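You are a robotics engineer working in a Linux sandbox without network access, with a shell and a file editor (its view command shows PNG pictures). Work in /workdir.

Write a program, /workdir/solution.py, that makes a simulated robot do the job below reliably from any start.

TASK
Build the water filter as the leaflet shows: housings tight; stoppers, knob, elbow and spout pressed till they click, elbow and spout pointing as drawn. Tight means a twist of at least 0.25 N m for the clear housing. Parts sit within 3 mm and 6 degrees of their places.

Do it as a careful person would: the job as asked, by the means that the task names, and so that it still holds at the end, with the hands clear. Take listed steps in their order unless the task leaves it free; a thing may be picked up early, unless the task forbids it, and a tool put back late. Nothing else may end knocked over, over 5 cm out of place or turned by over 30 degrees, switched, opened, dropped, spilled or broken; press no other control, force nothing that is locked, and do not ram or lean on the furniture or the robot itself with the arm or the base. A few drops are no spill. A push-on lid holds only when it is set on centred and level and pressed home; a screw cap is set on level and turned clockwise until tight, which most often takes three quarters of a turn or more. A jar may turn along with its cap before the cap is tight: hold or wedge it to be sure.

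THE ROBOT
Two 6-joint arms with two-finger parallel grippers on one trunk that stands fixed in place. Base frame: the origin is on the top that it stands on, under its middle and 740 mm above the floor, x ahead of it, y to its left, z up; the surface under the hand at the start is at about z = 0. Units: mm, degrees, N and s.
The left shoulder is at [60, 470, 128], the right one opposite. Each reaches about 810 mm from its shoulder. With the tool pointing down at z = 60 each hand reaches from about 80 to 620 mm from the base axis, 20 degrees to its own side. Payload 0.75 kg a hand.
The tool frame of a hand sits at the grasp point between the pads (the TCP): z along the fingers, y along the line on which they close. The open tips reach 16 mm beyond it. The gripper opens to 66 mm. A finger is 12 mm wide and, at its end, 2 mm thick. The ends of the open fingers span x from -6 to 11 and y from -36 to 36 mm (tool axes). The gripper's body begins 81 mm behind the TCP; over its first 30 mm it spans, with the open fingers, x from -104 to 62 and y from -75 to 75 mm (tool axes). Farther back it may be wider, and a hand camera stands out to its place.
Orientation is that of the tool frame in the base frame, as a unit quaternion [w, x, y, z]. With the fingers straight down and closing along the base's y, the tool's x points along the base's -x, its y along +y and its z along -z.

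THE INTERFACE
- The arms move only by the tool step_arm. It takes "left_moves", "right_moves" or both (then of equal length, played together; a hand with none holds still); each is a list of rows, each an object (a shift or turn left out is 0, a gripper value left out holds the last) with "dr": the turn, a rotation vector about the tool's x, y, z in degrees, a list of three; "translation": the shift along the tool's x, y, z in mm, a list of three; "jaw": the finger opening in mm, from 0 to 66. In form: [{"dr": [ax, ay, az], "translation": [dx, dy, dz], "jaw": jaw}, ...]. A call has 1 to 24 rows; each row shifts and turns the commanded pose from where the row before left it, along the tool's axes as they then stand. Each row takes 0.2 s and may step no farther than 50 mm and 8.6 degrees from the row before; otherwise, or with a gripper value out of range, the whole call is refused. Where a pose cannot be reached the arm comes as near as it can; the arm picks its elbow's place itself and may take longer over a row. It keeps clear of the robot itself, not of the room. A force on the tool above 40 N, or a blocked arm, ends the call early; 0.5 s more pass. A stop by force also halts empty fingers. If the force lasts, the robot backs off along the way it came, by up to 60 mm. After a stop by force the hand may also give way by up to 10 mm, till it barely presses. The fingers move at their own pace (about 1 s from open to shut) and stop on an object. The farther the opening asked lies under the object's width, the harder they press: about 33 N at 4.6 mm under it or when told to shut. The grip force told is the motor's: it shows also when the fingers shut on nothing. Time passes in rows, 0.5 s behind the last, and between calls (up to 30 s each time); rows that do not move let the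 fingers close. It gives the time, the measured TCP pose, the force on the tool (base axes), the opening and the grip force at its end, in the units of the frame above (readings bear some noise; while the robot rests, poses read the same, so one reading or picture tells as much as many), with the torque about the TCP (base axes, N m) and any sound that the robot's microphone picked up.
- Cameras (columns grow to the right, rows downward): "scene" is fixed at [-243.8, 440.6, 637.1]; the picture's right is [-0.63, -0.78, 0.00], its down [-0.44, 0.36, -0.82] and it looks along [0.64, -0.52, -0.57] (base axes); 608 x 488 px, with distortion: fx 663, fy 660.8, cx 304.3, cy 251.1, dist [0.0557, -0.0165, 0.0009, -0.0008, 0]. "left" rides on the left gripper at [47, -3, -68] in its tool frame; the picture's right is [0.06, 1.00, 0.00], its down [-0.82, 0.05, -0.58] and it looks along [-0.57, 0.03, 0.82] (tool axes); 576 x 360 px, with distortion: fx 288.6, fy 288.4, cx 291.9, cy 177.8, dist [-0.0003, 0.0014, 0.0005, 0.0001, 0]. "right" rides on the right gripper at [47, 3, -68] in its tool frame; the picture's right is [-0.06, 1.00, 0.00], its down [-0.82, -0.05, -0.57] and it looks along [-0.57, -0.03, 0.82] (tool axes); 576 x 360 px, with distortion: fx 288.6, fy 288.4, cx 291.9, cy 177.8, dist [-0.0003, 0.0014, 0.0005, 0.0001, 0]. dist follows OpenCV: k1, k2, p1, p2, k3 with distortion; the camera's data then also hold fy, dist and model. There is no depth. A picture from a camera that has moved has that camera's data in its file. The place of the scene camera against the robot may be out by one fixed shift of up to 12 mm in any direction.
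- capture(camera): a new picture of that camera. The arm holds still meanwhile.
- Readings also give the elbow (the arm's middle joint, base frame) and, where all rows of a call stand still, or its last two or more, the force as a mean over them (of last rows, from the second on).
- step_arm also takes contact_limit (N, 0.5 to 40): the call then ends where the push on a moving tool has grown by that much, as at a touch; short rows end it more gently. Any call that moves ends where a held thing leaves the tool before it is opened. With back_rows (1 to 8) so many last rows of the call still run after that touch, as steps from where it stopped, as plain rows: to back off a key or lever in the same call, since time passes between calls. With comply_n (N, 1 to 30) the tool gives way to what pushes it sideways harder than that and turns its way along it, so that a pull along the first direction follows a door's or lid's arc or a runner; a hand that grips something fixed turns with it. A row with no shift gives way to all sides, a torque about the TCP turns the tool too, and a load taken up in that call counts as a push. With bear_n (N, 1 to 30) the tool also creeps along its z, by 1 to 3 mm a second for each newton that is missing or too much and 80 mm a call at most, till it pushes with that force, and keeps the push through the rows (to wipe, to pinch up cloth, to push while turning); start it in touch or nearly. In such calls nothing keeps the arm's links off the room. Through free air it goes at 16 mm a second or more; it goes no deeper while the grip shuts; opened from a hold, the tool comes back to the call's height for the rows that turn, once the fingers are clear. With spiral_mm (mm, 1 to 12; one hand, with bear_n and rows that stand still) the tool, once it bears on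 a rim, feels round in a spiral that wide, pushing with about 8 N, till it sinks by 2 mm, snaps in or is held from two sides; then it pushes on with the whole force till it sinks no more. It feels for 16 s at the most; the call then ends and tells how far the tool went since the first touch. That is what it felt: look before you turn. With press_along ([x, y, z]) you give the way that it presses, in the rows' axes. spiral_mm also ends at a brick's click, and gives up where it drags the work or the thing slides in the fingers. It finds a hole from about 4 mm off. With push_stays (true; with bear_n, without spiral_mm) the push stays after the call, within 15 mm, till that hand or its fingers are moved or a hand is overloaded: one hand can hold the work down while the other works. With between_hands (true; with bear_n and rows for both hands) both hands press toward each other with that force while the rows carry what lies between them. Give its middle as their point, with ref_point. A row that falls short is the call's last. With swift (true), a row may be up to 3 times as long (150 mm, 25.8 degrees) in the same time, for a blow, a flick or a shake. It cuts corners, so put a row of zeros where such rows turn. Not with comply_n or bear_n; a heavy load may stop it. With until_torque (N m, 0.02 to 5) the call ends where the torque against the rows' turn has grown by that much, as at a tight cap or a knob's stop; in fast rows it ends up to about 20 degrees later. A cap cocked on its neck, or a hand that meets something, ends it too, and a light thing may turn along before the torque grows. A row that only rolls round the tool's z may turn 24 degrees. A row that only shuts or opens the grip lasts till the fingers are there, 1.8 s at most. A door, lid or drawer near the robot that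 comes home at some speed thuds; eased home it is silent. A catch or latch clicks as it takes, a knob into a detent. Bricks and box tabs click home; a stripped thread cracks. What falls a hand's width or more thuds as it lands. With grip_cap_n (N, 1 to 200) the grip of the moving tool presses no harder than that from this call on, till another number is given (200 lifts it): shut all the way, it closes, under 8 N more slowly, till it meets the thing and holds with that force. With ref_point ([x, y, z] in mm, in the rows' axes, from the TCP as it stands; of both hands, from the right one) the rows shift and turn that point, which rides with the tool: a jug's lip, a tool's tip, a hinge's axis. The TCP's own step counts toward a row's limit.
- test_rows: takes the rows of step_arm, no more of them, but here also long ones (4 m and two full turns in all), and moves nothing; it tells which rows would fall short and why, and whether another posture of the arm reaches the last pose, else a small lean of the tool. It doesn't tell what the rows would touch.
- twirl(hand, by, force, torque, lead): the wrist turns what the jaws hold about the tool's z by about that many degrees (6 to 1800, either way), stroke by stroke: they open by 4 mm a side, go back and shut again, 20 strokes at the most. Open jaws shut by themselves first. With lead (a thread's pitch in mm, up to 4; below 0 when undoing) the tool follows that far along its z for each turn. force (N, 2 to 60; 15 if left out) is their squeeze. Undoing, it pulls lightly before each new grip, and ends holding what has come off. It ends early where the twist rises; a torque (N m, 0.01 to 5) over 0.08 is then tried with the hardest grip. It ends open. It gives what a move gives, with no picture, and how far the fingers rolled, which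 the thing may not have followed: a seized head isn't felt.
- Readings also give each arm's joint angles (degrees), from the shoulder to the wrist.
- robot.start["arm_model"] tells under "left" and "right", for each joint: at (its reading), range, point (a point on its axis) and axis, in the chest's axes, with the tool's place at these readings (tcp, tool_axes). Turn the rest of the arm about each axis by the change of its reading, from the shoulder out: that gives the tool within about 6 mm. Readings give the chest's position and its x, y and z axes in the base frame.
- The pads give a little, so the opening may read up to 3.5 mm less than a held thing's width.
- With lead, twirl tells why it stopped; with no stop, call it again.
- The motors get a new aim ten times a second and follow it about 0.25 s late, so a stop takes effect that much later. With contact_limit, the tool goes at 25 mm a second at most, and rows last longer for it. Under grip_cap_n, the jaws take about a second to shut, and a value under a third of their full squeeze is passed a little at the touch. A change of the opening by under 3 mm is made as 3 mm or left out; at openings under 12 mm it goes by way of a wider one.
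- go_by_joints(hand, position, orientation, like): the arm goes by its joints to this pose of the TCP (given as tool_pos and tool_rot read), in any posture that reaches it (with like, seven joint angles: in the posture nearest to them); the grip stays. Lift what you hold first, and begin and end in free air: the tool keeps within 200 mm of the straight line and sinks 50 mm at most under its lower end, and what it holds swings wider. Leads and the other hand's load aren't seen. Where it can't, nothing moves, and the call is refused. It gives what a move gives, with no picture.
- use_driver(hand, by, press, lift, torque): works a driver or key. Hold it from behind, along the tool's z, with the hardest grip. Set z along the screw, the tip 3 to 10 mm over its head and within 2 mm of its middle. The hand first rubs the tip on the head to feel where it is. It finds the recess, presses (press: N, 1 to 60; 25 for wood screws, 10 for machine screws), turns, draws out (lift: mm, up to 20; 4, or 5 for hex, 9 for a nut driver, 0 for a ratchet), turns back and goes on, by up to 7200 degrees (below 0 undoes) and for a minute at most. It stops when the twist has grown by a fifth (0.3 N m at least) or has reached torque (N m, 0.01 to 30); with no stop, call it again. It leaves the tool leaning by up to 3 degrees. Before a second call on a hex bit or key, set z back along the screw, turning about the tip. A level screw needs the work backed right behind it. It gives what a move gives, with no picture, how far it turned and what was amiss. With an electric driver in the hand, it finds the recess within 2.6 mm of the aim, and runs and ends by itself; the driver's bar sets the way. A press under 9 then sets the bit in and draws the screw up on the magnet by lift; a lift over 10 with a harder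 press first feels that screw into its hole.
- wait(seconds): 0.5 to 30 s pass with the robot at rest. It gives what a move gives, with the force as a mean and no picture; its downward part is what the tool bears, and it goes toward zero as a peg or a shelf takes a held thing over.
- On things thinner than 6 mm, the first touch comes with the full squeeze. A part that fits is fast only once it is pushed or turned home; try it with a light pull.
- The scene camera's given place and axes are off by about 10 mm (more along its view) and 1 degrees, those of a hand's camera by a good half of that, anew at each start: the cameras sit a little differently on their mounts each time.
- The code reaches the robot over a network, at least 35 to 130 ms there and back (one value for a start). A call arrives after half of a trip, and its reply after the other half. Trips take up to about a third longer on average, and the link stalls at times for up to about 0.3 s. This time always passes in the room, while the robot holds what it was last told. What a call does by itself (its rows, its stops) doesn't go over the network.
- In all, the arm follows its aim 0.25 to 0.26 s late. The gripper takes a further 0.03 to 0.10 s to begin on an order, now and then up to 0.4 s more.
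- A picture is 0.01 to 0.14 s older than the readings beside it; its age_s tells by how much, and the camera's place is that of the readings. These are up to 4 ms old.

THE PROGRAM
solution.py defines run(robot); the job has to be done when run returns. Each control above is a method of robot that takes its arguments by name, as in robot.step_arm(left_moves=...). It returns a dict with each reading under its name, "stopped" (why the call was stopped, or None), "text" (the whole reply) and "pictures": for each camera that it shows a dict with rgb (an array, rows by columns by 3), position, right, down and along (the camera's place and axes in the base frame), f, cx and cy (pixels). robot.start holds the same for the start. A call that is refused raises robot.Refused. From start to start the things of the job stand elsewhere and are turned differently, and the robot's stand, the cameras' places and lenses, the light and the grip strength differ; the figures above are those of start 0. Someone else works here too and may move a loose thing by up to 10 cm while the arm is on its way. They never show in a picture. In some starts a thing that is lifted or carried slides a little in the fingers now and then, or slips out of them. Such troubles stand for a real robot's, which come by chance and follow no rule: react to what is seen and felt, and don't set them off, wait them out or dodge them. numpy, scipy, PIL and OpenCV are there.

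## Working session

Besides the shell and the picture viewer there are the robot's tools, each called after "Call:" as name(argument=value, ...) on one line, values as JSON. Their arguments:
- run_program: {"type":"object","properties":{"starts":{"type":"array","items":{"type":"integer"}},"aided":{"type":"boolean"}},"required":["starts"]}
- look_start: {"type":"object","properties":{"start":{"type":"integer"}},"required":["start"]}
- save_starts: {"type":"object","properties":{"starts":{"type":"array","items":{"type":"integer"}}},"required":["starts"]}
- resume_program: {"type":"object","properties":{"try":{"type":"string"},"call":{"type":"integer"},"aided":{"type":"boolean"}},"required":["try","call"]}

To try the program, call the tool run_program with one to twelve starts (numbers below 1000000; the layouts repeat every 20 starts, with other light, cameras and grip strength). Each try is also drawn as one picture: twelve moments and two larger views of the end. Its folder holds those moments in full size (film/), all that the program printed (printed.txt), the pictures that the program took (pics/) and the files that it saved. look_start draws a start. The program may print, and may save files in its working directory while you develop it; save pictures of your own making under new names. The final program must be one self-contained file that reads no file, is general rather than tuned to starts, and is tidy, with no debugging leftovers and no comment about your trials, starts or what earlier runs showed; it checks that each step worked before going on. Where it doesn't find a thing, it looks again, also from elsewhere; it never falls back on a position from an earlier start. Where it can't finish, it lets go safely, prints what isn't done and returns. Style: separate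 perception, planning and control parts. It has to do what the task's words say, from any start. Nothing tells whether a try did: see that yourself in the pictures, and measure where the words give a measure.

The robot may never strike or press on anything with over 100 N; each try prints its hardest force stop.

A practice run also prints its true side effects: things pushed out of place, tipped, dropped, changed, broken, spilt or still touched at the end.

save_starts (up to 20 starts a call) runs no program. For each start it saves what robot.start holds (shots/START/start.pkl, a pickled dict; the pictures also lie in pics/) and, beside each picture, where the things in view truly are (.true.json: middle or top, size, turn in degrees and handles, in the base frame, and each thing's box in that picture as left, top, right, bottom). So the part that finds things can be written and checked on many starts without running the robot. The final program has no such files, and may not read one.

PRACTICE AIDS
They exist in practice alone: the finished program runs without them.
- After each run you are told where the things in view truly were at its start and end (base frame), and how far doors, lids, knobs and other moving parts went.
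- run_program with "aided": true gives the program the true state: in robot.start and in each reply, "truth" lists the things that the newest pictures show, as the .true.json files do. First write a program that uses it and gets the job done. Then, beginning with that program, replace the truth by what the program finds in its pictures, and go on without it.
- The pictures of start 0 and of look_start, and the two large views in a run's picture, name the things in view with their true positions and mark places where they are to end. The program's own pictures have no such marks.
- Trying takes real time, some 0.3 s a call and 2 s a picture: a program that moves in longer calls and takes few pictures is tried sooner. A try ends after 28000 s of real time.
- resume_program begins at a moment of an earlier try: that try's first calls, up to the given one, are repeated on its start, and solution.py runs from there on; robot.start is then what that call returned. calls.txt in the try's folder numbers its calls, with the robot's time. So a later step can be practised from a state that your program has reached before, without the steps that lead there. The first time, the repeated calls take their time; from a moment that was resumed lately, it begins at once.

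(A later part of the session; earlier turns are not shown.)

```bash
cd /workdir && tail -90 runs/052_start251/log.txt | cut -c1-230
```

```text
[577]   stroke left 330.0 lean 0 free [10  3  3  9  4  9  7 12  9  8  9  6  3  3]
[579] SCREWED 1093.59
[579] MOVE drip catcher [ 262.8 -394.5   14.1] y-90 t0 right w46 lean-10 cost8.7 -> [332.8 -22.4  35. ] d0.0,8.0 947s
[584]   track v72 q1.20 n307 [0.5 0.6 0.5] [ 0.1 -0.2 -0.2]
[590]   grip jaw 44.9 33.7 off [-0.3 -0.  -0.2] TRUE [ 263. -390.   14.] y-90.0 t0
[595]   inhand v73 q1.10 n432 [ 0.2  0.4 -0.4] [ 0.4 -0.3  0. ]
[595]   socket 0.70 n246 [-0.  -0.2 -0.1] [-0.   0.   0.1]
[606]   bear 7.0 [333.4 -22.7  34.5] f [-4.5 -4.3  1.9]
[607]   bear 7.0 [333.4 -22.6  34.3] f [-3.  -2.5  5.2]
[607]   lower ok [ 0.6  0.1 -0.6] f [-3.  -2.5  5.2]
[611]   track v74 q1.16 n404 [ 0.6 -0.3  0.2] [-1.4 -0.1 -0.1]
[611]   put drip catcher [334.  -24.   42.3] y-155 t1 sure TRUE [336. -18.  42.] y-156.0 t0
[611] MOVE knob [ 297.1 -316.1   12.9] y180 t0 right w29.5 lean-10 cost6.8 -> [258.8 -58.   37.6] d0.0,12.0 985s
[614]   track v75 q1.04 n117 [0.7 0.6 1.4] [0.5 0.1 0. ]
[620]   grip jaw 28.9 33.2 off [ 0.5 -0.   0.2] TRUE [ 299. -312.   13.] y122.0 t0
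[624]   inhand v76 q0.92 n134 [-0.   0.4 -0.1] [-0.3 -0.   0. ]
[624]   socket 0.87 n135 [ 0.6  0.5 -0.1] [-0.  0.  0.]
[634]   bear 7.0 [259.4 -57.   39.1] f [0.  1.1 9. ]
[634]   lower ok [-0.   0.4  1.5] f [0.  1.1 9. ]
[635]   bear 12.0 [259.4 -57.   39. ] f [ 2.4  3.5 14. ]
[636]   bear 17.0 [259.4 -56.9  39. ] f [ 3.3  6.3 18. ]
[637]   bear 22.0 [259.4 -56.8  38.8] f [ 3.2  5.8 19.6]
[638] << heard: snap
[638]   bear 26.0 [259.7 -56.6  37.5] f [ 5.9 11.4 25.2]
[642]   track v77 q1.08 n119 [0.4 0.3 0.7] [-0.5 -0.   0. ]
[642]   put knob [259.7 -57.   47. ] y86 t0 sure TRUE [262. -53.  46.] y-63.0 t0
[650]   find v80 r30 elbow ['0.93  [ 351. -248.   13.] y5 t90']
[650] EXAMINE True elbow [ 351. -248.   13.] y5 t90 TRUE [ 353. -245.   12.] y6.0 t90
[657]   find v83 r30 right tray ['1.03  [ 347.1 -353.2    6.6] y-180 t0']
[657] EXAMINE True right tray [ 347.1 -353.2    6.5] y-180 t0 
[657] MOVE elbow [ 351. -248.   13.] y5 t90 right w35 lean-90 cost25.8 -> [ 267.  -130.9    9. ] d0.0,0.0 1043s
[660]   track v84 q1.00 n189 [-0.2 -0.1  0.4] [-0.1 -0.3  0.7]
[665]   grip jaw 33.7 33.5 off [-0.7  0.   0.3] TRUE [ 353. -245.   12.] y6.0 t90
[669]   inhand v85 q0.97 n196 [-0.  -0.1 -0.2] [ 0.2 -0.3  0.2]
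[679]   bear 7.0 [ 266.9 -131.4    9.4] f [-1.4 -0.9 10.5]
[679]   lower ok [-0.1 -0.5  0.4] f [-1.4 -0.9 10.5]
[683]   track v86 q0.94 n196 [-0.3 -0.5  0.1] [ 0.2 -0.1 -0.1]
[683]   put elbow [ 284.7 -140.5    9.1] y90 t90 sure TRUE [ 287. -136.    8.] y90.0 t90
[683] MOVE elbow [ 284.7 -140.5    9.1] y90 t90 right w35 lean-40 cost17.8 -> [ 341.5 -283.3    5. ] d0.0,16.0 1086s
[686]   track v87 q1.27 n150 [-0.2 -0.   0.2] [ 3.6 -0.6 -0.5]
[695]   grip jaw 33.7 33.7 off [-0.8 -0.1 -0.7] TRUE [ 287. -134.    9.] y90.0 t90
[699]   inhand v88 q0.99 n161 [-0.2 -0.2 -0.2] [-0.   0.2  0.3]
[699]   socket 0.54 n77 [ 0.1  0.4 -0.4] [0.1 0.  0.3]
[708]   inhand v89 q1.07 n159 [0.3 0.2 0.1] [ 0.4 -0.4  0.4]
[708]   lower ok [ 0.3 -0.8  0.9] f [1.2 0.5 2.8]
[712]   track v90 q1.24 n155 [ 0.1 -0.9 -0.2] [-0.2  0.1 -0.2]
[712]   put elbow [ 337.2 -276.    22.4] y-59 t0 sure TRUE [ 338. -273.   24.] y-60.0 t0
[712] MOVE elbow [ 337.2 -276.    22.4] y-59 t0 right w18 lean-20 cost7.9 -> [199.8 -85.9  32.5] d16.0,12.0 1129s
[716]   track v91 q1.16 n181 [0.1 0.2 0.8] [-0.5 -0.  -0.5]
[722]   grip jaw 16.5 32.8 off [ 0.6 -0.   0.6] TRUE [ 338. -273.   24.] y-60.0 t0
[726]   inhand v92 q1.30 n178 [0.1 0.1 0.2] [0.1 0.2 0.1]
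[726]   socket 0.81 n144 [ 0.2  0.6 -0.2] [-0.  -0.  -0.1]
[736]   bear 7.0 [200.1 -85.1  34.3] f [-0.5 -2.4 10.2]
[736]   lower ok [0.1 0.2 2. ] f [-0.5 -2.4 10.2]
[737]   rollfit v93 q1.42 n178 [-0. -0. -0.] [0.1 0.  0. ]
[737]   ROLL -0.16 TRUE [195. -84.  53.] y25.0 t0 TRUE [291.   9.  33.] y25.0 t0
[738]   bear 12.0 [200.  -85.2  34.3] f [ 1.1  3.6 16.6]
[739]   bear 17.0 [199.9 -85.4  34.1] f [ 0.5  3.7 18.9]
[740] << heard: snap
[740]   bear 22.0 [199.9 -85.4  33.3] f [ 1.5  1.5 19.9]
[744]   track v94 q1.32 n195 [-0.3  1.3  1.4] [2.  0.5 1. ]
[744]   put elbow [191.7 -88.6  51.6] y26 t2 sure TRUE [195. -85.  52.] y25.0 t0
[755]   find v97 r30 elbow ['0.99  [191.8 -89.7  51. ] y25 t0']
[755]   socket 0.75 n491 [-0.  -0.2 -0. ] [ 0.1 -0.1  0.1]
[755] EXAMINE True elbow [191.7 -89.9  51. ] y26 t0 TRUE [195. -85.  52.] y25.0 t0
[755] MOVE spout [ 360.  -398.4   79.3] y-90 t3 right w9 lean30 cost8.1 -> [413.1  15.9  34.3] d16.0,16.0 1178s
[759]   track v98 q1.10 n386 [ 0.8 -0.3 -0.5] [-0.2 -0.   0.3]
[769]   grip jaw 8.3 33.3 off [-2.3 -0.  -1.1] 
[772]   inhand v99 q1.03 n314 [-1.3 -0.  -8.7] [-0.6  1.  -0.3]
[772]   socket 0.85 n131 [-0.9 -0.1 -0.2] [-0.1 -0.   0.1]
[786]   bear 7.0 [412.4  14.5  35.4] f [-0.4  0.5  6.3]
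[786]   lower ok [ 0.2 -1.4  1.3] f [-0.4  0.5  6.3]
[799]   socket 0.57 n500 [ 0.6 -0.4  0. ] [-0.   0.  -0.2]
[800]   rollfit v102 q0.94 n628 [0.  0.9 0.4] [ 0.1 -0.4 -2. ]
[800]   ROLL -1.52  TRUE [291.   9.  33.] y25.0 t0
[813]   socket 0.53 n397 [ 0.1 -0.4  0.7] [-0.   0.1  0.1]
[814]   rollfit v105 q0.87 n515 [-1.   0.2 -0.7] [ 0.9  0.3 -1.8]
[814]   ROLL -1.46  TRUE [291.   9.  33.] y25.0 t0
[815]   bear 12.0 [412.8  13.9  35.2] f [-2.9 -0.6 11.3]
[816]   bear 17.0 [412.7  13.8  35.1] f [ 3.5  5.4 16. ]
[817]   bear 22.0 [412.8  13.3  34.4] f [-1.9  1.1 15.8]
[818]   bear 26.0 [415.1   9.1  28.9] f [ 2.   5.5 18.8]
[819] << heard: snap
[819]   bear 30.0 [416.1   9.3  23.9] f [ 6.2  8.5 24.5]
[823]   track v106 q1.13 n345 [ 0.1 -0.9 -0.2] [-0.2  0.3 -0.9]
[823]   put spout [374.4  -2.3 108.1] y25 t0 sure 
[833]   find v109 r30 spout ['1.00  [372.5   0.2 108.6] y20 t0']
[833]   socket 0.68 n637 [-0.8 -0.6  0. ] [ 0.   0.1 -0.1]
[833] EXAMINE True spout [371.6  -0.4 108.6] y20 t0 
[834] END 1324s cpu 169s views 110
```

```bash
cd /workdir && cat src/i_planner.py src/l_rig.py
```

```text
# =============================================================================
# Planning, part two: free paths, and how to take a part and where to put it.
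# =============================================================================

JOINTS_LOW = np.array([-110.0, -75.0, 21.0, -125.0, 10.0, -171.0])
JOINTS_HIGH = np.array([110.0, 68.0, 165.0, 125.0, 123.5, 171.0])
HAND_DOWN = turn(y=180)
PAD_MIDDLE, PAD_HALF = 2.5, 4.7
SIGHT_ANGLE = 27.0
APPROACH = 30.0
HOVER = 14.0
PATH_MARGIN = 20.0
MOVE_COST = 6.0
OUT_OF_QUESTION = 1e6


class Failure(Exception):
    """A step did not work; the text says why."""


class NoWay(Failure):
    """The arms cannot get there."""


class Lost(Failure):
    """A thing is not where it was thought to be."""

    def __init__(self, thing):
        super().__init__(f"the {thing.kind.name} is not where it was")
        self.thing = thing


class GiveUp(Exception):
    """The job cannot be finished; the text says why."""


def reachable(joints, slack=0.0):
    """Whether the joints are within their ranges, with wrist and fingers well away from the waist's axis."""
    _, shoulder, elbow, roll, bend, _ = np.radians(np.moveaxis(joints, -1, 0))
    forearm = shoulder + elbow
    wrist_out = 300 * (np.sin(shoulder + 0.2) + np.sin(forearm))
    fingers_out = wrist_out + 200 * (np.sin(forearm) * np.cos(bend) + np.cos(forearm) * np.sin(bend) * np.cos(roll))
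    in_range = ((joints > JOINTS_LOW - slack) & (joints < JOINTS_HIGH + slack)).all(-1)
    return in_range & (np.minimum(wrist_out - 90, fingers_out - 120) > -5 * slack)


class Router:
    """Finds a path of straight pieces in joint space that keeps an arm and its load clear."""

    def __init__(self, world, model, hand, skip=None):
        self.world, self.model, self.hand, self.skip = world, model, hand, skip

    def route(self, start, goal):
        ends = self._gaps(np.array([start, goal]))
        random = np.random.default_rng(0)
        paths = [[start, *first, *second[::-1], goal] for first in self._exits(start) for second in self._exits(goal)]
        paths.sort(key=lambda path: self._lengths(path).sum() + 30 * len(path))
        for path in paths[:200]:
            middle = (path[0] + path[-1]) / 2 + random.normal(size=6) * (10, 10, 15, 15, 15, 30) - (0, 35, 0, 0, 0, 0)
            if reachable(middle):
                paths.append(path[:len(path) // 2] + [middle] + path[len(path) // 2:])
        best, best_ease = None, 0.35
        for path in paths:
            ease = self._ease(path, ends)
            if ease >= 1:
                return path[1:]
            if ease > best_ease + 0.05:
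                best, best_ease = path[1:], ease
        if best is None:
            raise NoWay("there is no free path for the arm")
        return best

    def _gaps(self, joints):
        return arm_gaps(self.world, self.model, joints, self.hand, self.skip)

    def _exits(self, joints):
        """Ways out of a posture: straight up or back along the fingers, then up by the shoulder."""
        tool = self.model.tool(joints)
        poses = [shift(z=rise) @ tool for rise in (30, 70, 130)] + [tool @ shift(z=-70)]
        firsts = [[]] + [[row] for row in self.model.joints_for(np.array(poses))
                         if reachable(row) and np.abs(row - joints).max() < 70]
        exits = list(firsts)
        for first in firsts:
            raised = [(first or [joints])[0] - (0, angle, 0, 0, 0, 0) for angle in (10, 22, 40)]
            exits += [first + [row] for row in raised if reachable(row)]
        return exits

    @staticmethod
    def _lengths(path):
        """Roughly how far the hand's edges travel on each piece."""
        return length(np.diff(path, axis=0) * (9, 7, 6, 3, 4, 1.8))

    def _ease(self, path, ends):
        """The least ratio of free space to wanted space; near its ends a path may be as tight as they are."""
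        way = np.r_[0, np.cumsum(self._lengths(path) + 1e-6)]
        stops = np.linspace(0, way[-1], 3 + int(way[-1] / 14))
        joints = np.column_stack([np.interp(stops, way, column) for column in np.transpose(path)])
        wanted = np.minimum(ends[0] - 1 + 0.08 * stops, ends[1] - 1 + 0.08 * (way[-1] - stops))
        wanted = np.minimum(wanted, PATH_MARGIN)
        return (1 + (self._gaps(joints) - wanted) / np.maximum(wanted, 3.0)).min()


def vantage(world, model, hand, points, wish, skip=None):
    """Joint angles from which the hand's camera has a free sight of some points, as near to a wish as can be.

    The wish is the distance, the lean of the sight line away from the shoulder and sideways, and the spin about it.
    """
    target, spins = points.mean(0), np.arange(-160, 161, 20)
    frame = shift(*target) @ turn(z=heading(target - model.root[:3, 3]))
    places = grid_of(wish[0] * np.array([0.8, 1.0, 1.2, 1.45]), range(-30, 66, 10), range(-40, 41, 10))
    eyes = np.array([frame @ turn(y=-outward) @ turn(x=sideways) @ HAND_DOWN @ shift(z=-distance)
                     for distance, outward, sideways in places])
    hidden = np.array([behind(world.still_arms, eye[:3, 3], points).mean() for eye in eyes])
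    misses = np.hypot(length((places - wish[:3]) / (0.2 * wish[0], 10, 10))[:, None], (spins - wish[3]) / 50)
    eyes = (eyes[:, None] @ np.array([turn(z=spin) for spin in spins])).reshape(-1, 4, 4)
    eyes = eyes[np.argsort(misses + 14 * hidden[:, None], axis=None)]
    joints = model.joints_for(eyes @ turn(y=SIGHT_ANGLE) @ shift(*-model.mount[:3, 3]))
    for eye, row in zip(eyes[reachable(joints, -2.0)], joints[reachable(joints, -2.0)]):
        if (row[1] > -45 and row[2] > 32 and model.links(row)[4][2, 3] < 620
                and not behind(world.all(*CARTRIDGES, HOUSING), eye[:3, 3], target - 45 * eye[None, :3, 2]).any()
                and arm_gaps(world, model, row, hand, skip) > 22):
            return row
    raise NoWay(f"the {model.side} hand's camera cannot get a sight of the place")


class Hold:
    """One grasp: the pose of the tool in the frame of the part, and how far back the hand is free of the part."""

    def __init__(self, kind, pinch, yaw, lean):
        sin, cos = abs(np.sin(np.radians(lean))), np.cos(np.radians(lean))
        self.pinch, self.lean = pinch, lean
        pads = pinch.frame @ shift(z=pinch.tip + (FINGER_TIP - pinch.depth) * cos + PAD_HALF * sin) @ turn(z=yaw)
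        lowest_edge = 0.0 if pinch.grips else 0.8 * PAD_HALF * np.sign(lean)
        self.tool = pads @ turn(y=-lean) @ HAND_DOWN @ shift(-PAD_MIDDLE - lowest_edge, 0, -pinch.depth)
        backs = np.arange(0.0, 130.0, 5.0)
        tools = np.array([self.tool @ shift(z=-back) for back in backs])
        balls = np.array([carried(tools, hand_balls(jaw)) for jaw in (0.0, pinch.opening)])
        shut, opened = (distance_to(kind.solids, balls[..., :3]) - balls[..., 3]).min(-1)
        self.retreat = max(APPROACH, backs[shut < 8].max(initial=0.0) + 5)
        self.is_clear = opened.min() > 2.0


@functools.cache
def holds_of(kind, *pinches):
    """All grasps in which the hand, coming in along its fingers, keeps clear of the part itself."""
    holds = [Hold(kind, pinch, yaw, lean)
             for pinch in pinches or kind.pinches for yaw in pinch.yaws for lean in pinch.leans]
    return [hold for hold in holds if hold.is_clear]


@functools.cache
def pokes_of(kind):
    """The ways to press with the fingertips: shut on a part's top, or astride the spout's tube on its collar."""
    yaws = range(0, kind.symmetry or 1, 20)
    if kind is SPOUT:
        return holds_of(kind, Pinch(14, 46, FINGER_TIP, yaws=yaws, leans=range(-60, 61, 10), play=3.5, grips=False))
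    top = kind.skin[:, 2].max()
    return holds_of(kind, Pinch(0, top + 4, FINGER_TIP, yaws=yaws, leans=range(-30, 31, 10), play=0.0, grips=False))


class Place:
    """A pose for a part. Its sockets are the things that it must fit into there, and how deep is its depth."""

    def __init__(self, pose, sockets=(), cost=0.0, depth=0.0, is_rack=False):
        self.pose, self.sockets, self.cost, self.depth, self.is_rack = pose, sockets, cost, depth, is_rack


class Move:
    """One arm takes a thing with one hold and puts it down: the part's poses at both ends."""

    def __init__(self, thing, side, hold, source, start, place, end, cost):
        self.thing, self.side, self.hold, self.cost = thing, side, hold, cost
        self.source, self.start, self.place, self.end = source, start, place, end


class Planner:
    """Chooses arm and grasp, and puts in stops on the way where one grasp will not do."""

    def __init__(self, world, models):
        self.world, self.models = world, models
        self.shunned = collections.Counter()

    def shun(self, move):
        """Makes the grasp of a move that has failed dearer, so that another one is tried."""
        self.shunned[move.thing, move.side, move.hold] += 3.0

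    def stance_costs(self, model, thing, tools, pinch, retreat, depth):
        """The cost of taking or leaving a part at each tool pose, with the ways in and out."""
        ways = [tools @ shift(z=-back) for back in np.linspace(0, retreat, 4)]
        ways += [shift(z=rise) @ tools for rise in np.linspace(0, depth + HOVER, 3 + int(depth / 30))[1:]]
        joints = model.joints_for(np.stack(ways, 1))
        costs = np.full(len(tools), OUT_OF_QUESTION)
        steady = (np.abs(joints - joints[:, :1]) < 50).all((1, 2))
        usable = np.flatnonzero(reachable(joints).all(1) & steady & (tools[:, 2, 2] < 0.1))
        opened, shut = hand_balls(pinch.opening), hand_balls(pinch.width)
        for hand in (opened, shut):
            if len(usable):
                usable = usable[self.world.gaps(carried(tools[usable], hand), thing).min(1) > 0.0]
        if not len(usable):
            return costs
        joints = joints[usable]
        gaps = np.min([arm_gaps(self.world, model, joints[:, :4], opened, thing, False).min(1),
                       arm_gaps(self.world, model, joints[:, 4:], shut, thing, False).min(1),
                       arm_gaps(self.world, model, joints[:, 0], PALM_BALLS, thing)], axis=0)
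        lean = np.degrees(np.arccos(np.clip(-tools[usable, 2, 2], -1, 1)))
        room = np.minimum(joints - JOINTS_LOW, JOINTS_HIGH - joints).min(1)
        near_limits = np.exp(-room / (4, 4, 9, 4, 4, 4)) @ (1, 0.6, 2, 1, 0.6, 0.6)
        strain = (lean / 45) ** 2 + (joints[:, 0, 3] / 80) ** 2 + near_limits
        costs[usable] = np.where(gaps > 0.0, strain + 8 * np.exp(-gaps / 2) + 0.5 * np.exp(-gaps / 12), OUT_OF_QUESTION)
        return costs

    def _table(self, thing, holds, place, lift):
        """For each arm and hold: the least cost at this place, and the twin pose of the part that has it."""
        place.depth = self.world.depth_of(thing, place.pose)
        poses = shift(z=lift + self.world.sunk(thing.kind, place.pose)) @ place.pose @ thing.kind.twins
        costs = np.empty((len(self.models), len(holds), len(poses)))
        for pinch, retreat in {(hold.pinch, hold.retreat) for hold in holds}:
            rows = [k for k, hold in enumerate(holds) if (hold.pinch, hold.retreat) == (pinch, retreat)]
            tools = np.array([poses @ holds[k].tool for k in rows]).reshape(-1, 4, 4)
            for number, model in enumerate(self.models):
                found = self.stance_costs(model, thing, tools, pinch, retreat, place.depth)
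                costs[number, rows] = found.reshape(len(rows), -1) + pinch.cost
        dislikes = [[self.shunned[thing, model.side, hold] for hold in holds] for model in self.models]
        return (costs.min(2) + dislikes).ravel(), costs.argmin(2).ravel()

    def next_move(self, things, seat):
        """The first move of the cheapest way to bring one of these like things to the seat.

        Those that have fallen on the base go first, as they may lie in the way.
        """
        fallen = [thing for thing in things if self.world.floor(thing.middle) == DECK]
        moves = [self._first_move(thing, seat, []) for thing in fallen or things]
        best = min(moves, key=lambda move: move.cost)
        if best.cost > 2 * MOVE_COST:
            best = self._first_move(best.thing, seat, self._stops(best.thing, seat.pose[:3, 3]))
        return best if best.cost < OUT_OF_QUESTION else self._make_room(best.thing, seat)

    def _make_room(self, thing, seat):
        """A move that takes another part out of the way of this one."""
        def nearness(kind, pose):
            return length(apply(pose, kind.skin) - thing.middle).min()

        others = [other for other in self.world.loose(*PARTS) if other is not thing]
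        for other in sorted(others, key=lambda other: nearness(other.kind, other.pose))[:4]:
            pose, other.pose = other.pose, shift(z=2000)
            helps = self._first_move(thing, seat, self._stops(thing, seat.pose[:3, 3])).cost < OUT_OF_QUESTION
            other.pose = pose
            stops = self._stops(other, other.middle) if helps else []
            for stop in sorted(stops, key=lambda stop: -length(Thing(other.kind, stop.pose).middle - thing.middle)):
                move = self._first_move(other, stop, [])
                if move.cost < OUT_OF_QUESTION and apart(other.kind, stop.pose, pose) > 20:
                    return move
        raise NoWay(f"no grasp brings the {thing.kind.name} to its seat")

    def best_stance(self, thing, holds, places, side=None):
        """The cheapest way for one arm, or either, to have a thing at one of the places with one of the holds."""
        moves = []
        for place in places:
            costs, twins = self._table(thing, holds, place, thing.kind.drop)
            for choice in np.flatnonzero(costs < OUT_OF_QUESTION):
                pose = place.pose @ thing.kind.twins[twins[choice]]
                moves.append(Move(thing, self.models[choice // len(holds)].side, holds[choice % len(holds)],
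                                  place, pose, place, pose, costs[choice] + place.cost))
        moves = [move for move in moves if side in (None, move.side)]
        if not moves:
            raise NoWay(f"the hand has no room at the {thing.kind.name}")
        return min(moves, key=lambda move: move.cost)

    def pressing_stance(self, thing):
        return self.best_stance(thing, pokes_of(thing.kind), [Place(thing.pose)])

    def steering_stance(self, thing):
        """A grasp that sets which way a part points. The spout's round stem would roll, so it is taken by its arch."""
        holds = holds_of(SPOUT, *ARCH_PINCHES) if thing.kind is SPOUT else holds_of(thing.kind)
        return self.best_stance(thing, holds, [Place(thing.pose)])

    def set_aside(self, thing, hold, side):
        """A move that puts down a held thing at a safe place."""
        return self.best_stance(thing, [hold], self._stops(thing, thing.middle), side)

    def _first_move(self, thing, seat, stops):
        kind, holds = thing.kind, holds_of(thing.kind)
        places = [Place(level_twin(kind, thing.pose)), seat] + stops
        takes = [self._table(thing, holds, place, 0.0) for place in places]
        puts = [self._table(thing, holds, place, kind.drop) for place in places] if kind.drop else takes
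        take_costs = np.array([costs for costs, _ in takes])
        put_costs = np.array([MOVE_COST + place.cost + costs * (1.5 if place.sockets else 1)
                              for place, (costs, _) in zip(places, puts)])
        steps = take_costs[:, None] + put_costs
        totals, following = dijkstra(steps.min(2).T, indices=1, return_predecessors=True)
        there = following[0]
        choice = steps[0, there].argmin()
        return Move(thing, self.models[choice // len(holds)].side, holds[choice % len(holds)],
                    places[0], places[0].pose @ kind.twins[takes[0][1][choice]],
                    places[there], places[there].pose @ kind.twins[puts[there][1][choice]], totals[0])

    def _stops(self, thing, toward):
        """Places where the thing can be left in order to take it anew."""
        kind = thing.kind
        stops = self._racks(thing, RACKS, 0.0) + self._racks(thing, SPARE_RACKS, -3.0 if kind is SPOUT else 9.0)
        for rest in kind.rests[:2]:
            upright = rest[2, 2] > 0.99
            if kind is SPOUT or (not upright and not kind.symmetry and thing.pose[2, 2] > 0.9):
                continue
            middle = Thing(kind, rest).middle * (1, 1, 0)
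            size = length((apply(rest, kind.skin) - middle)[:, :2]).max()
            for spot in self._free_spots(thing, toward, size, 8 if upright else 3):
                stops += [Place(shift(*spot) @ turn(z=yaw) @ shift(*-middle) @ rest, cost=0.0 if upright else 1.0)
                          for yaw in range(0, (kind.symmetry or 1) if upright else 360, 30)]
        return stops

    def _racks(self, thing, table, cost):
        """The places on the racks of this table where the thing is clear of the other parts."""
        holder, racks = table.get(thing.kind, (None, []))
        skin, yaws = thing.kind.skin, range(0, thing.kind.symmetry or 1, 20)
        places = [Place(owner.pose @ shift(*rack) @ turn(z=yaw), [owner], cost, is_rack=True)
                  for owner in self.world.all(holder) for rack in racks for yaw in yaws]
        return [place for place in places
                if all(distance_to(other.kind.solids, apply(inverse(other.pose) @ place.pose, skin)).min() > 8
                       for other in self.world.all(*PARTS) if other is not thing)]

    def _free_spots(self, thing, toward, size, count):
        """Spots of bare table or tray, well apart, first those that both arms reach best."""
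        spots = grid_of(np.arange(120, 500, 15), np.arange(-560, 420, 15), [0])
        spots[:, 2] = self.world.floor(spots)
        spots = spots[spots[:, 2] < DECK]
        room = self.world.gaps(as_balls(spots + 6 * UP, size), thing, floor=False)
        reach = np.max([length((spots - model.root[:3, 3])[:, :2]) for model in self.models], axis=0)
        merit = reach + 0.1 * length(spots - toward) - 5 * room
        spots, chosen = spots[room > 10][np.argsort(merit[room > 10])], []
        while len(spots) and len(chosen) < count:
            chosen.append(spots[0])
            spots = spots[length(spots - spots[0]) > 480 / count]
        return chosen

    def screw_stroke(self, thing):
        """The arm, the hold and the tool poses of the longest clockwise stroke on an upright part."""
        pose = shift(*thing.pose[:3, 3])
        turns = np.array([pose @ turn(z=-angle) for angle in range(0, 360, 10)])
        best, best_merit = None, 0.0
        for model in self.models:
            for hold in holds_of(thing.kind):
                costs = self.stance_costs(model, thing, turns @ hold.tool, hold.pinch, hold.retreat, 0.0)
                joints = model.joints_for(turns @ hold.tool)
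                smooth = (costs < 5) & (np.roll(costs, -1) < 5) & (np.abs(np.roll(joints, -1, 0) - joints).max(1) < 30)
                for first in np.flatnonzero(smooth & ~np.roll(smooth, 1)):
                    steps = np.argmin(np.roll(smooth, -first))
                    merit = steps / (1 + abs(hold.lean) / 20) - 0.1 * costs[first]
                    if merit > best_merit:
                        best, best_merit = (model.side, hold, -10.0 * first, 10.0 * steps), merit
        if best is None:
            raise NoWay(f"no hand can turn the {thing.kind.name}")
        return best


def askew(thing, seat):
    """By what angle a part that isn't round points off the way of its seat."""
    return abs(wrap(heading(thing.pose[:3, 0]) - heading(seat[:3, 0]))) if thing.kind.symmetry else 0.0


def level_twin(kind, pose):
    """For a round part, the same pose with its y axis level."""
    if kind.symmetry or abs(pose[2, 2]) > 0.999:
        return pose
    across = unit(np.cross(UP, pose[:3, 2]))
    return from_axes(np.cross(across, pose[:3, 2]), across, pose[:3, 2], pose[:3, 3])


PARKED = np.array([0.0, -25.0, 85.0, 0.0, 105.0, 0.0])


class Rig:
    """Both arms among the things on the table. One works while the other is parked."""

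    def __init__(self, robot):
        self.arms = {side: Arm(robot, side) for side in ("left", "right")}
        self.models = [arm.model for arm in self.arms.values()]
        self.world = World()
        self.still = None

    def use(self, side):
        """Parks the other arm and gives this one."""
        for arm in self.arms.values():
            if arm.side != side and arm is not self.still:
                self.park(arm)
        return self.arms[side]

    @contextlib.contextmanager
    def holding_still(self, arm):
        """Lets the other arm move round this one, and parks it afterwards."""
        self.still, self.world.still_arms = arm, [arm_as_thing(arm.model, arm.joints)]
        for other in self.arms.values():
            other.work = arm.work
        try:
            yield
            self.use(arm.side)
        finally:
            self.still, self.world.still_arms = None, []

    def park(self, arm):
        if np.abs(arm.goal - PARKED).max() > 1:
            self.travel(arm, PARKED)

    def travel(self, arm, joints):
        for stop in Router(self.world, arm.model, arm.balls, arm.held).route(arm.goal, joints):
            arm.follow([stop], 40.0)

    def approach(self, arm, tool, opening):
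        """Brings the hand to a pose with its fingers this far apart; it travels with the narrower opening."""
        if opening < arm.jaw - 2:
            arm.set_jaw(opening)
        self.travel(arm, arm.joints_for(tool))
        if opening > arm.jaw + 1:
            arm.set_jaw(opening)

    def views_of(self, target, distance):
        """Pictures of one or more points from three sides, by the nearest empty hand that can see them."""
        empty = [arm for arm in self.arms.values() if not arm.held]
        for arm in sorted(empty, key=lambda arm: abs(length(target - arm.model.root[:3, 3]).mean() - 350)):
            views = []
            for wish in ((0, 20, 50), (30, 0, 0), (0, -20, -50)):
                with contextlib.suppress(NoWay):
                    views.append(self.look_at(arm.side, target, (distance, *wish)))
            if len(views) > 1:
                return views
        return []

    def look_at(self, side, target, wish):
        arm = self.use(side)
        hand = np.vstack([arm.balls, hand_balls(JAW_OPEN)])
        with contextlib.suppress(Stopped):
            self.travel(arm, vantage(self.world, arm.model, hand, np.atleast_2d(target), wish, arm.held))
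        if arm.jaw < JAW_OPEN - 4 and not arm.held:
            arm.set_jaw(JAW_OPEN)
        return arm.look()
```

```bash
cd /workdir && cat src/k_arm.py; cat dev/exp_spout.py dev/replan.py; for r in runs/047_* runs/050_* runs/052_*; do [ -f $r/log.txt ] && echo $r $(grep "MOVE spout" $r/log.txt | sed 's/.*\(left\|right\) \(w[0-9]* lean[-0-9]* cost[0-9.]*\).*/\1 \2/' | tr '\n' ';') $(grep "EXAMINE True spout" $r/log.txt | tail -1 | cut -c1-70) $(awk '/MOVE spout/{f=1} f' $r/log.txt | grep -m1 inhand | cut -c1-70); done
```

```text
# =============================================================================
# Control, part one: moving one soft arm to true poses.
# =============================================================================

JOINT_STIFFNESS = np.radians([150.0, 350.0, 250.0, 40.0, 55.0, 12.0])
JAW_OPEN = 66.0
BORNE = 22.0


class Stopped(Failure):
    """A motion did not get to its end."""


class Stiff(Stopped):
    """A turn ended because the twist against it grew."""


class Arm:
    """Sends rows to one arm, keeps track of what it was told and closes the loop on its readings."""

    def __init__(self, robot, side):
        self.robot, self.side = robot, side
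        self.model = ArmModel(side, robot.start)
        self.work, self.held, self.hold = None, None, None
        self.sag = np.zeros(6)
        self.read(robot.start)
        self._forget_command()

    def read(self, reply):
        self.reply = reply
        self.joints = self.model.read_joints(reply)
        self.jaw = float(reply[self.side + "_gripper_width"])
        self.force = np.array(reply[self.side + "_contact_force"], float)
        self.moment = np.array(reply[self.side + "_moment"], float)
        self._listen(reply)

    def _listen(self, reply):
        """A click at any moment tells that the part that this arm works on has gone home."""
        heard = " ".join(line for line in reply.get("text", "").splitlines() if line.startswith("heard"))
        if self.work and self.work.kind.clicks and ("snap" in heard or "click" in heard):
            self.work.clicked = True

    def _forget_command(self):
        self.command = self.model.nominal_tool(self.joints)
        self.goal, self.leaning = self.joints.copy(), np.zeros(6)

    @property
    def aim(self):
        return solve_chain(self.model.nominal_root, self.command)

    @property
    def play(self):
        """How far friction lets each joint lag; at the shoulder it grows with the reach."""
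        reach = length(self.model.links(self.goal)[4][:2, 3] - self.model.root[:2, 3])
        return np.array([0.09, 0.0014 * reach, 0.27, 0.06, 0.08, 0.06])

    @property
    def tool(self):
        return self.model.tool(self.joints)

    @property
    def in_hand(self):
        """The pose of the held part in the tool frame."""
        return inverse(self.hold.tool)

    @property
    def balls(self):
        """The hand and what it holds, for keeping clear of things."""
        load = [as_balls(apply(self.in_hand, self.held.kind.skin), 2.0)] if self.held else []
        return np.vstack([hand_balls(self.jaw)] + load)

    def joints_for(self, poses):
        joints = self.model.joints_for(poses)
        if not reachable(joints, 5.0).all():
            raise NoWay(f"the {self.side} arm cannot reach the pose")
        return joints

    def look(self):
        reply = self.robot.capture(camera=self.side)
        self._listen(reply)
        load = self.held and (self.held, self.in_hand)
        return View(reply["pictures"][self.side], self.model, self.joints, self.jaw, load)

    def send(self, rows, **options):
        for first in range(0, len(rows), 24):
            self.read(self.robot.step_arm(**{self.side + "_moves": rows[first:first + 24]}, **options))
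            stopped = self.reply["stopped"] or ("out of reach" if "out of reach" in self.reply["text"] else None)
            if stopped:
                self._forget_command()
                if "torque grew" in stopped:
                    raise Stiff(stopped)
                self.sag = np.zeros(6)
            if self.held and ("left the tool" in self.reply["text"] or self.jaw < 0.4 * self.hold.pinch.width):
                thing, self.held = self.held, None
                thing.pose = self.tool @ self.in_hand
                thing.pose[2, 3] -= apply(thing.pose, thing.kind.skin)[:, 2].min()
                raise Lost(thing)
            if stopped:
                raise Stopped(f"the {self.side} arm stopped: {stopped}")

    def drive(self, aims, step, least=1, **options):
        """Leads the command through these joint angles. The robot takes rows to a tenth."""
        aims, rows = np.clip(aims, np.maximum(self.model.limits[:, 0], JOINTS_LOW - 6), self.model.limits[:, 1]), []
        for here, there in zip([self.aim, *aims], aims):
            probe = self.model.nominal_tool(np.linspace(here, there, 7))
            moves = np.array([to_vector(inverse(a) @ b) for a, b in zip(probe, probe[1:])])
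            count = 6 * max(length(moves[:, :3]).max() / step, length(moves[:, 3:]).max() / min(7.8, step))
            for pose in self.model.nominal_tool(np.linspace(here, there, max(least, int(np.ceil(count))) + 1)[1:]):
                move = np.round(to_vector(inverse(self.command) @ pose), 1)
                self.command = self.command @ from_vector(move)
                rows.append({"translation": move[:3].tolist(), "dr": move[3:].tolist()})
        self.send(rows, **options)

    def follow(self, path, step=35.0, learn=0.6, **options):
        """Goes through joint angles, leading each joint by its sag and play, and learns the sag."""
        aims, last = [], self.joints
        for goal in path:
            self.leaning = np.clip(self.leaning + (goal - last) / 0.12, -1, 1)
            aims.append(goal + self.sag + self.play * self.leaning)
            self.goal = last = goal
        self.drive(aims, step, **options)
        self.sag += learn * np.clip(self.goal - self.joints, -1.5, 1.5)

    def glide(self, pose, step=15.0, learn=0.6):
        """Goes to a true pose in a straight line."""
        start = self.model.tool(self.goal)
        move = to_vector(inverse(start) @ pose)
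        count = max(1, int(np.ceil(max(length(move[:3]) / (0.9 * step), length(move[3:]) / 6.5))))
        poses = np.array([blend(start, pose, (k + 1) / count) for k in range(count)])
        self.follow(self.joints_for(poses), step, learn)

    def bear(self, pose, force, point=(0, 0, 0)):
        """Holds a pose while this point of the tool frame pushes with a force, given in base axes."""
        self.goal = self.joints_for(pose)
        levers = np.degrees(joint_motions(self.model.links(self.goal), shift(*apply(pose, point)))[:3]) / 1000
        strain = levers.T @ force / JOINT_STIFFNESS
        self.leaning = np.clip(self.leaning + strain / 0.2, -1, 1)
        self.drive([self.goal + self.sag + self.play * self.leaning + strain], 4.0, 2)

    def ease(self):
        """Stops pushing, and stays where the hand is."""
        with contextlib.suppress(Stopped, NoWay):
            self.bear(self.tool, np.zeros(3))

    def settle(self, pose, point=(0, 0, 0), sideways=0.6, upward=1.5, tries=6):
        """Corrects until this point of the tool frame rests where the pose puts it, or something bears the hand."""
        for _ in range(tries):
            miss = apply(pose, point) - apply(self.tool, point)
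            if length(miss[:2]) < sideways and abs(miss[2]) < upward and length(turn_of(inverse(pose) @ self.tool)) < 1:
                break
            self.glide(pose)
            if self.force[2] > BORNE:
                break

    def set_jaw(self, opening, force=None):
        for _ in range(3):
            with contextlib.suppress(Stopped):
                return self.send([{"jaw": float(opening)}], **({} if force is None else {"grip_cap_n": force}))
        raise Stopped(f"the {self.side} hand's fingers are held up")
_build = Job.build
def _late(job):
    W = job.world
    for kind, seat in job.open_steps[3]: W.add(kind, W.base.pose @ seat @ shift(z=-9)).mounted = True
    del job.open_steps[:5]
    _build(job); job.scout.examine(W.base)
Job.build = _late
_take = Handler.take; _RNG = np.random.default_rng()
def _askew_take(self, move):
    arm = _take(self, move); a = _RNG.choice([-7, 0, 7]); arm.hold.tool = turn(z=a) @ arm.hold.tool; log('ASKEW', a); return arm
Handler.take = _askew_take
exec(open('/workdir/dev/env.py').read())
import re
for run in sys.argv[1:]:
    L=[l for l in open(f'/workdir/runs/{run}/log.txt') if 'MOVE' in l]
    f=open(f'/workdir/runs/{run}/snaps.pkl','rb'); calls=[]
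    while True:
        try: calls.append(pickle.load(f)[0])
        except EOFError: break
    for l in L:
        call=int(l[1:l.index(']')]); old=float(re.search(r'cost(\S+)',l).group(1)); c=max(k for k in calls if k<=call)
        W,M,steps,_=snap(run,c); kind,on=[s for s in steps if s][0][0]
        J=Job.__new__(Job); J.world=W; seat=J._seat(kind,on)
        try: m=Planner(W,M).next_move(W.loose(kind),seat); new=m.cost; d=f'{m.side} w{m.hold.pinch.width} lean{m.hold.lean} -> {m.end[:3,3]}'
        except NoWay: new=999; d=''
        if abs(new-old)>0.7: print(run,c,call,kind.name,old,re.search(r'(left|right) w\S+ lean\S+',l).group(0),'=>',round(new,1),d,flush=True)
print('done')
runs/047_start171 right w9 lean30 cost8.2; [784] EXAMINE True spout [374.2 -4.8 108.1] y23 t1 [741] inhand v85 q1.24 n302 [-0.9 -0.3 0.7] [-1.2 0.8 -0.2]
runs/047_start172 right w9 lean10 cost6.5; [769] EXAMINE True spout [221.5 1.9 108.5] y169 t1 [734] inhand v79 q1.16 n281 [ 1.4 -0.7 -0.5] [-1.1 -1.9 0.3]
runs/047_start177 right w9 lean10 cost6.6;right w9 lean20 cost6.7; [967] EXAMINE True spout [343.1 -59.4 109.4] y-1 t0 [789] inhand v84 q1.21 n291 [ -3.7 2.4 -10.3] [-1.5 -0.6 -0.1]
runs/047_start178 right w9 lean10 cost6.3; [859] EXAMINE True spout [ 345.5 -221.9 109.5] y-77 t1 [812] inhand v90 q1.35 n271 [-0.2 1.4 -0.1] [ 1.6 -0.1 0.3]
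runs/047_start179 right w9 lean10 cost6.4;right w9 lean10 cost6.4; [1005] EXAMINE True spout [213.4 -60.5 109.1] y-165 t0 [968] inhand v134 q1.22 n244 [ 0.8 0.1 -0.7] [-0. -1.5 0. ]
runs/047_start180 right w9 lean10 cost11.4;left w9 lean20 cost7.0; [914] EXAMINE True spout [379.4 -49. 109. ] y110 t1 [820] inhand v98 q1.27 n284 [ 0.3 -0.6 -0.7] [-0.7 -1.7 -0.4]
runs/047_start186 right w9 lean20 cost6.8; [787] EXAMINE True spout [354.9 -64.3 108.7] y5 t0 [734] inhand v82 q1.09 n317 [-2.1 -0. -7.1] [-1.9 1.4 -0.2]
runs/047_start189 right w9 lean10 cost6.3; [807] EXAMINE True spout [ 235.8 -155.7 109.9] y-156 t0 [772] inhand v83 q1.10 n246 [ 0.8 1. -1. ] [ 1.3 -1.4 -0.9]
runs/050_start199 right w9 lean10 cost6.3; [984] EXAMINE True spout [214.5 -61.9 108.5] y-165 t0 [948] inhand v120 q1.20 n246 [0.9 0.2 0.1] [ 0.1 -1.2 -0. ]
runs/050_start213 right w9 lean10 cost6.3; [825] EXAMINE True spout [289.6 -94.3 108.4] y173 t1 [781] inhand v82 q0.93 n256 [-0.4 0.7 -1.2] [ 0.8 0.3 -0.1]
runs/050_start215 right w9 lean10 cost6.4; [790] EXAMINE True spout [207.9 -49.1 109.3] y-177 t1 [751] inhand v85 q1.22 n270 [ 0.7 -0.1 -0.2] [ 0.1 -0.7 -0.3]
runs/050_start222 right w9 lean20 cost6.8; [865] EXAMINE True spout [ 455. -146.9 108.3] y0 t1 [829] inhand v86 q1.02 n309 [-0.6 -0.6 0.7] [-1.2 0.5 -0. ]
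runs/050_start225 right w9 lean20 cost6.7; [803] EXAMINE True spout [ 388.5 -103.5 107.9] y5 t0 TRUE [ 387. -104 [755] inhand v80 q1.19 n319 [-1.2 0.5 -1.3] [ 0.2 1.4 -0.6]
runs/050_start229 right w9 lean10 cost6.3; [806] EXAMINE True spout [ 236.3 -156.9 108.9] y-156 t0 [772] inhand v89 q1.13 n258 [ 1. 0.3 -0.8] [ 0.3 -0.8 0.4]
runs/050_start238 right w9 lean10 cost6.3; [882] EXAMINE True spout [ 345.5 -220.2 109.2] y-78 t0 TRUE [ 342. -2 [830] inhand v90 q1.08 n269 [-0.4 1.1 -1.2] [ 0.6 0.5 -0.2]
runs/050_start239 right w9 lean10 cost6.3; [859] EXAMINE True spout [213.6 -60.8 109.5] y-166 t0 [812] inhand v96 q1.32 n246 [ 1.6 0.7 -0.4] [ 0.8 -2. -0.9]
runs/052_start241 right w9 lean10 cost6.4; [842] EXAMINE True spout [229.5 -35.5 109.4] y153 t0 [806] inhand v101 q1.21 n268 [ 1.8 -0.8 -0.7] [-0.6 -1.9 -0.4]
runs/052_start243 right w9 lean20 cost7.7; [885] EXAMINE True spout [285.7 50.4 107.7] y167 t0 [841] inhand v91 q1.28 n323 [ 0.1 -0.1 1.6] [-0.7 -3.8 -4.3]
runs/052_start244 right w9 lean10 cost6.4; [871] EXAMINE True spout [ 203.7 -176.1 109.2] y-116 t0 [838] inhand v95 q1.10 n277 [ 0.6 0.4 -0. ] [ 0.4 -0.8 0.3]
runs/052_start246 right w9 lean20 cost6.8; [801] EXAMINE True spout [354.5 -61.7 108.7] y4 t0 [746] inhand v80 q1.16 n314 [-1.4 1.2 1.3] [-0.2 1. -0.3]
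runs/052_start247 right w9 lean10 cost6.4; [889] EXAMINE True spout [193. -93. 108.9] y-148 t0 [858] inhand v104 q1.25 n274 [ 1.2 1.1 -1.2] [ 1. -0.7 -0.2]
runs/052_start251 right w9 lean30 cost8.1; [833] EXAMINE True spout [371.6 -0.4 108.6] y20 t0 [772] inhand v99 q1.03 n314 [-1.3 -0. -8.7] [-0.6 1. -0.3]
runs/052_start253 right w9 lean10 cost6.3; [897] EXAMINE True spout [290. -97.8 108.5] y173 t1 [861] inhand v103 q1.23 n244 [ 1.6 -0.7 -0.1] [-0.5 -1.4 0.4]
runs/052_start257 right w9 lean10 cost6.6; [842] EXAMINE True spout [346.1 -57.5 109.4] y0 t0 [803] inhand v99 q1.31 n259 [-1.3 0.3 -0.3] [0.3 1.4 0.3]
```

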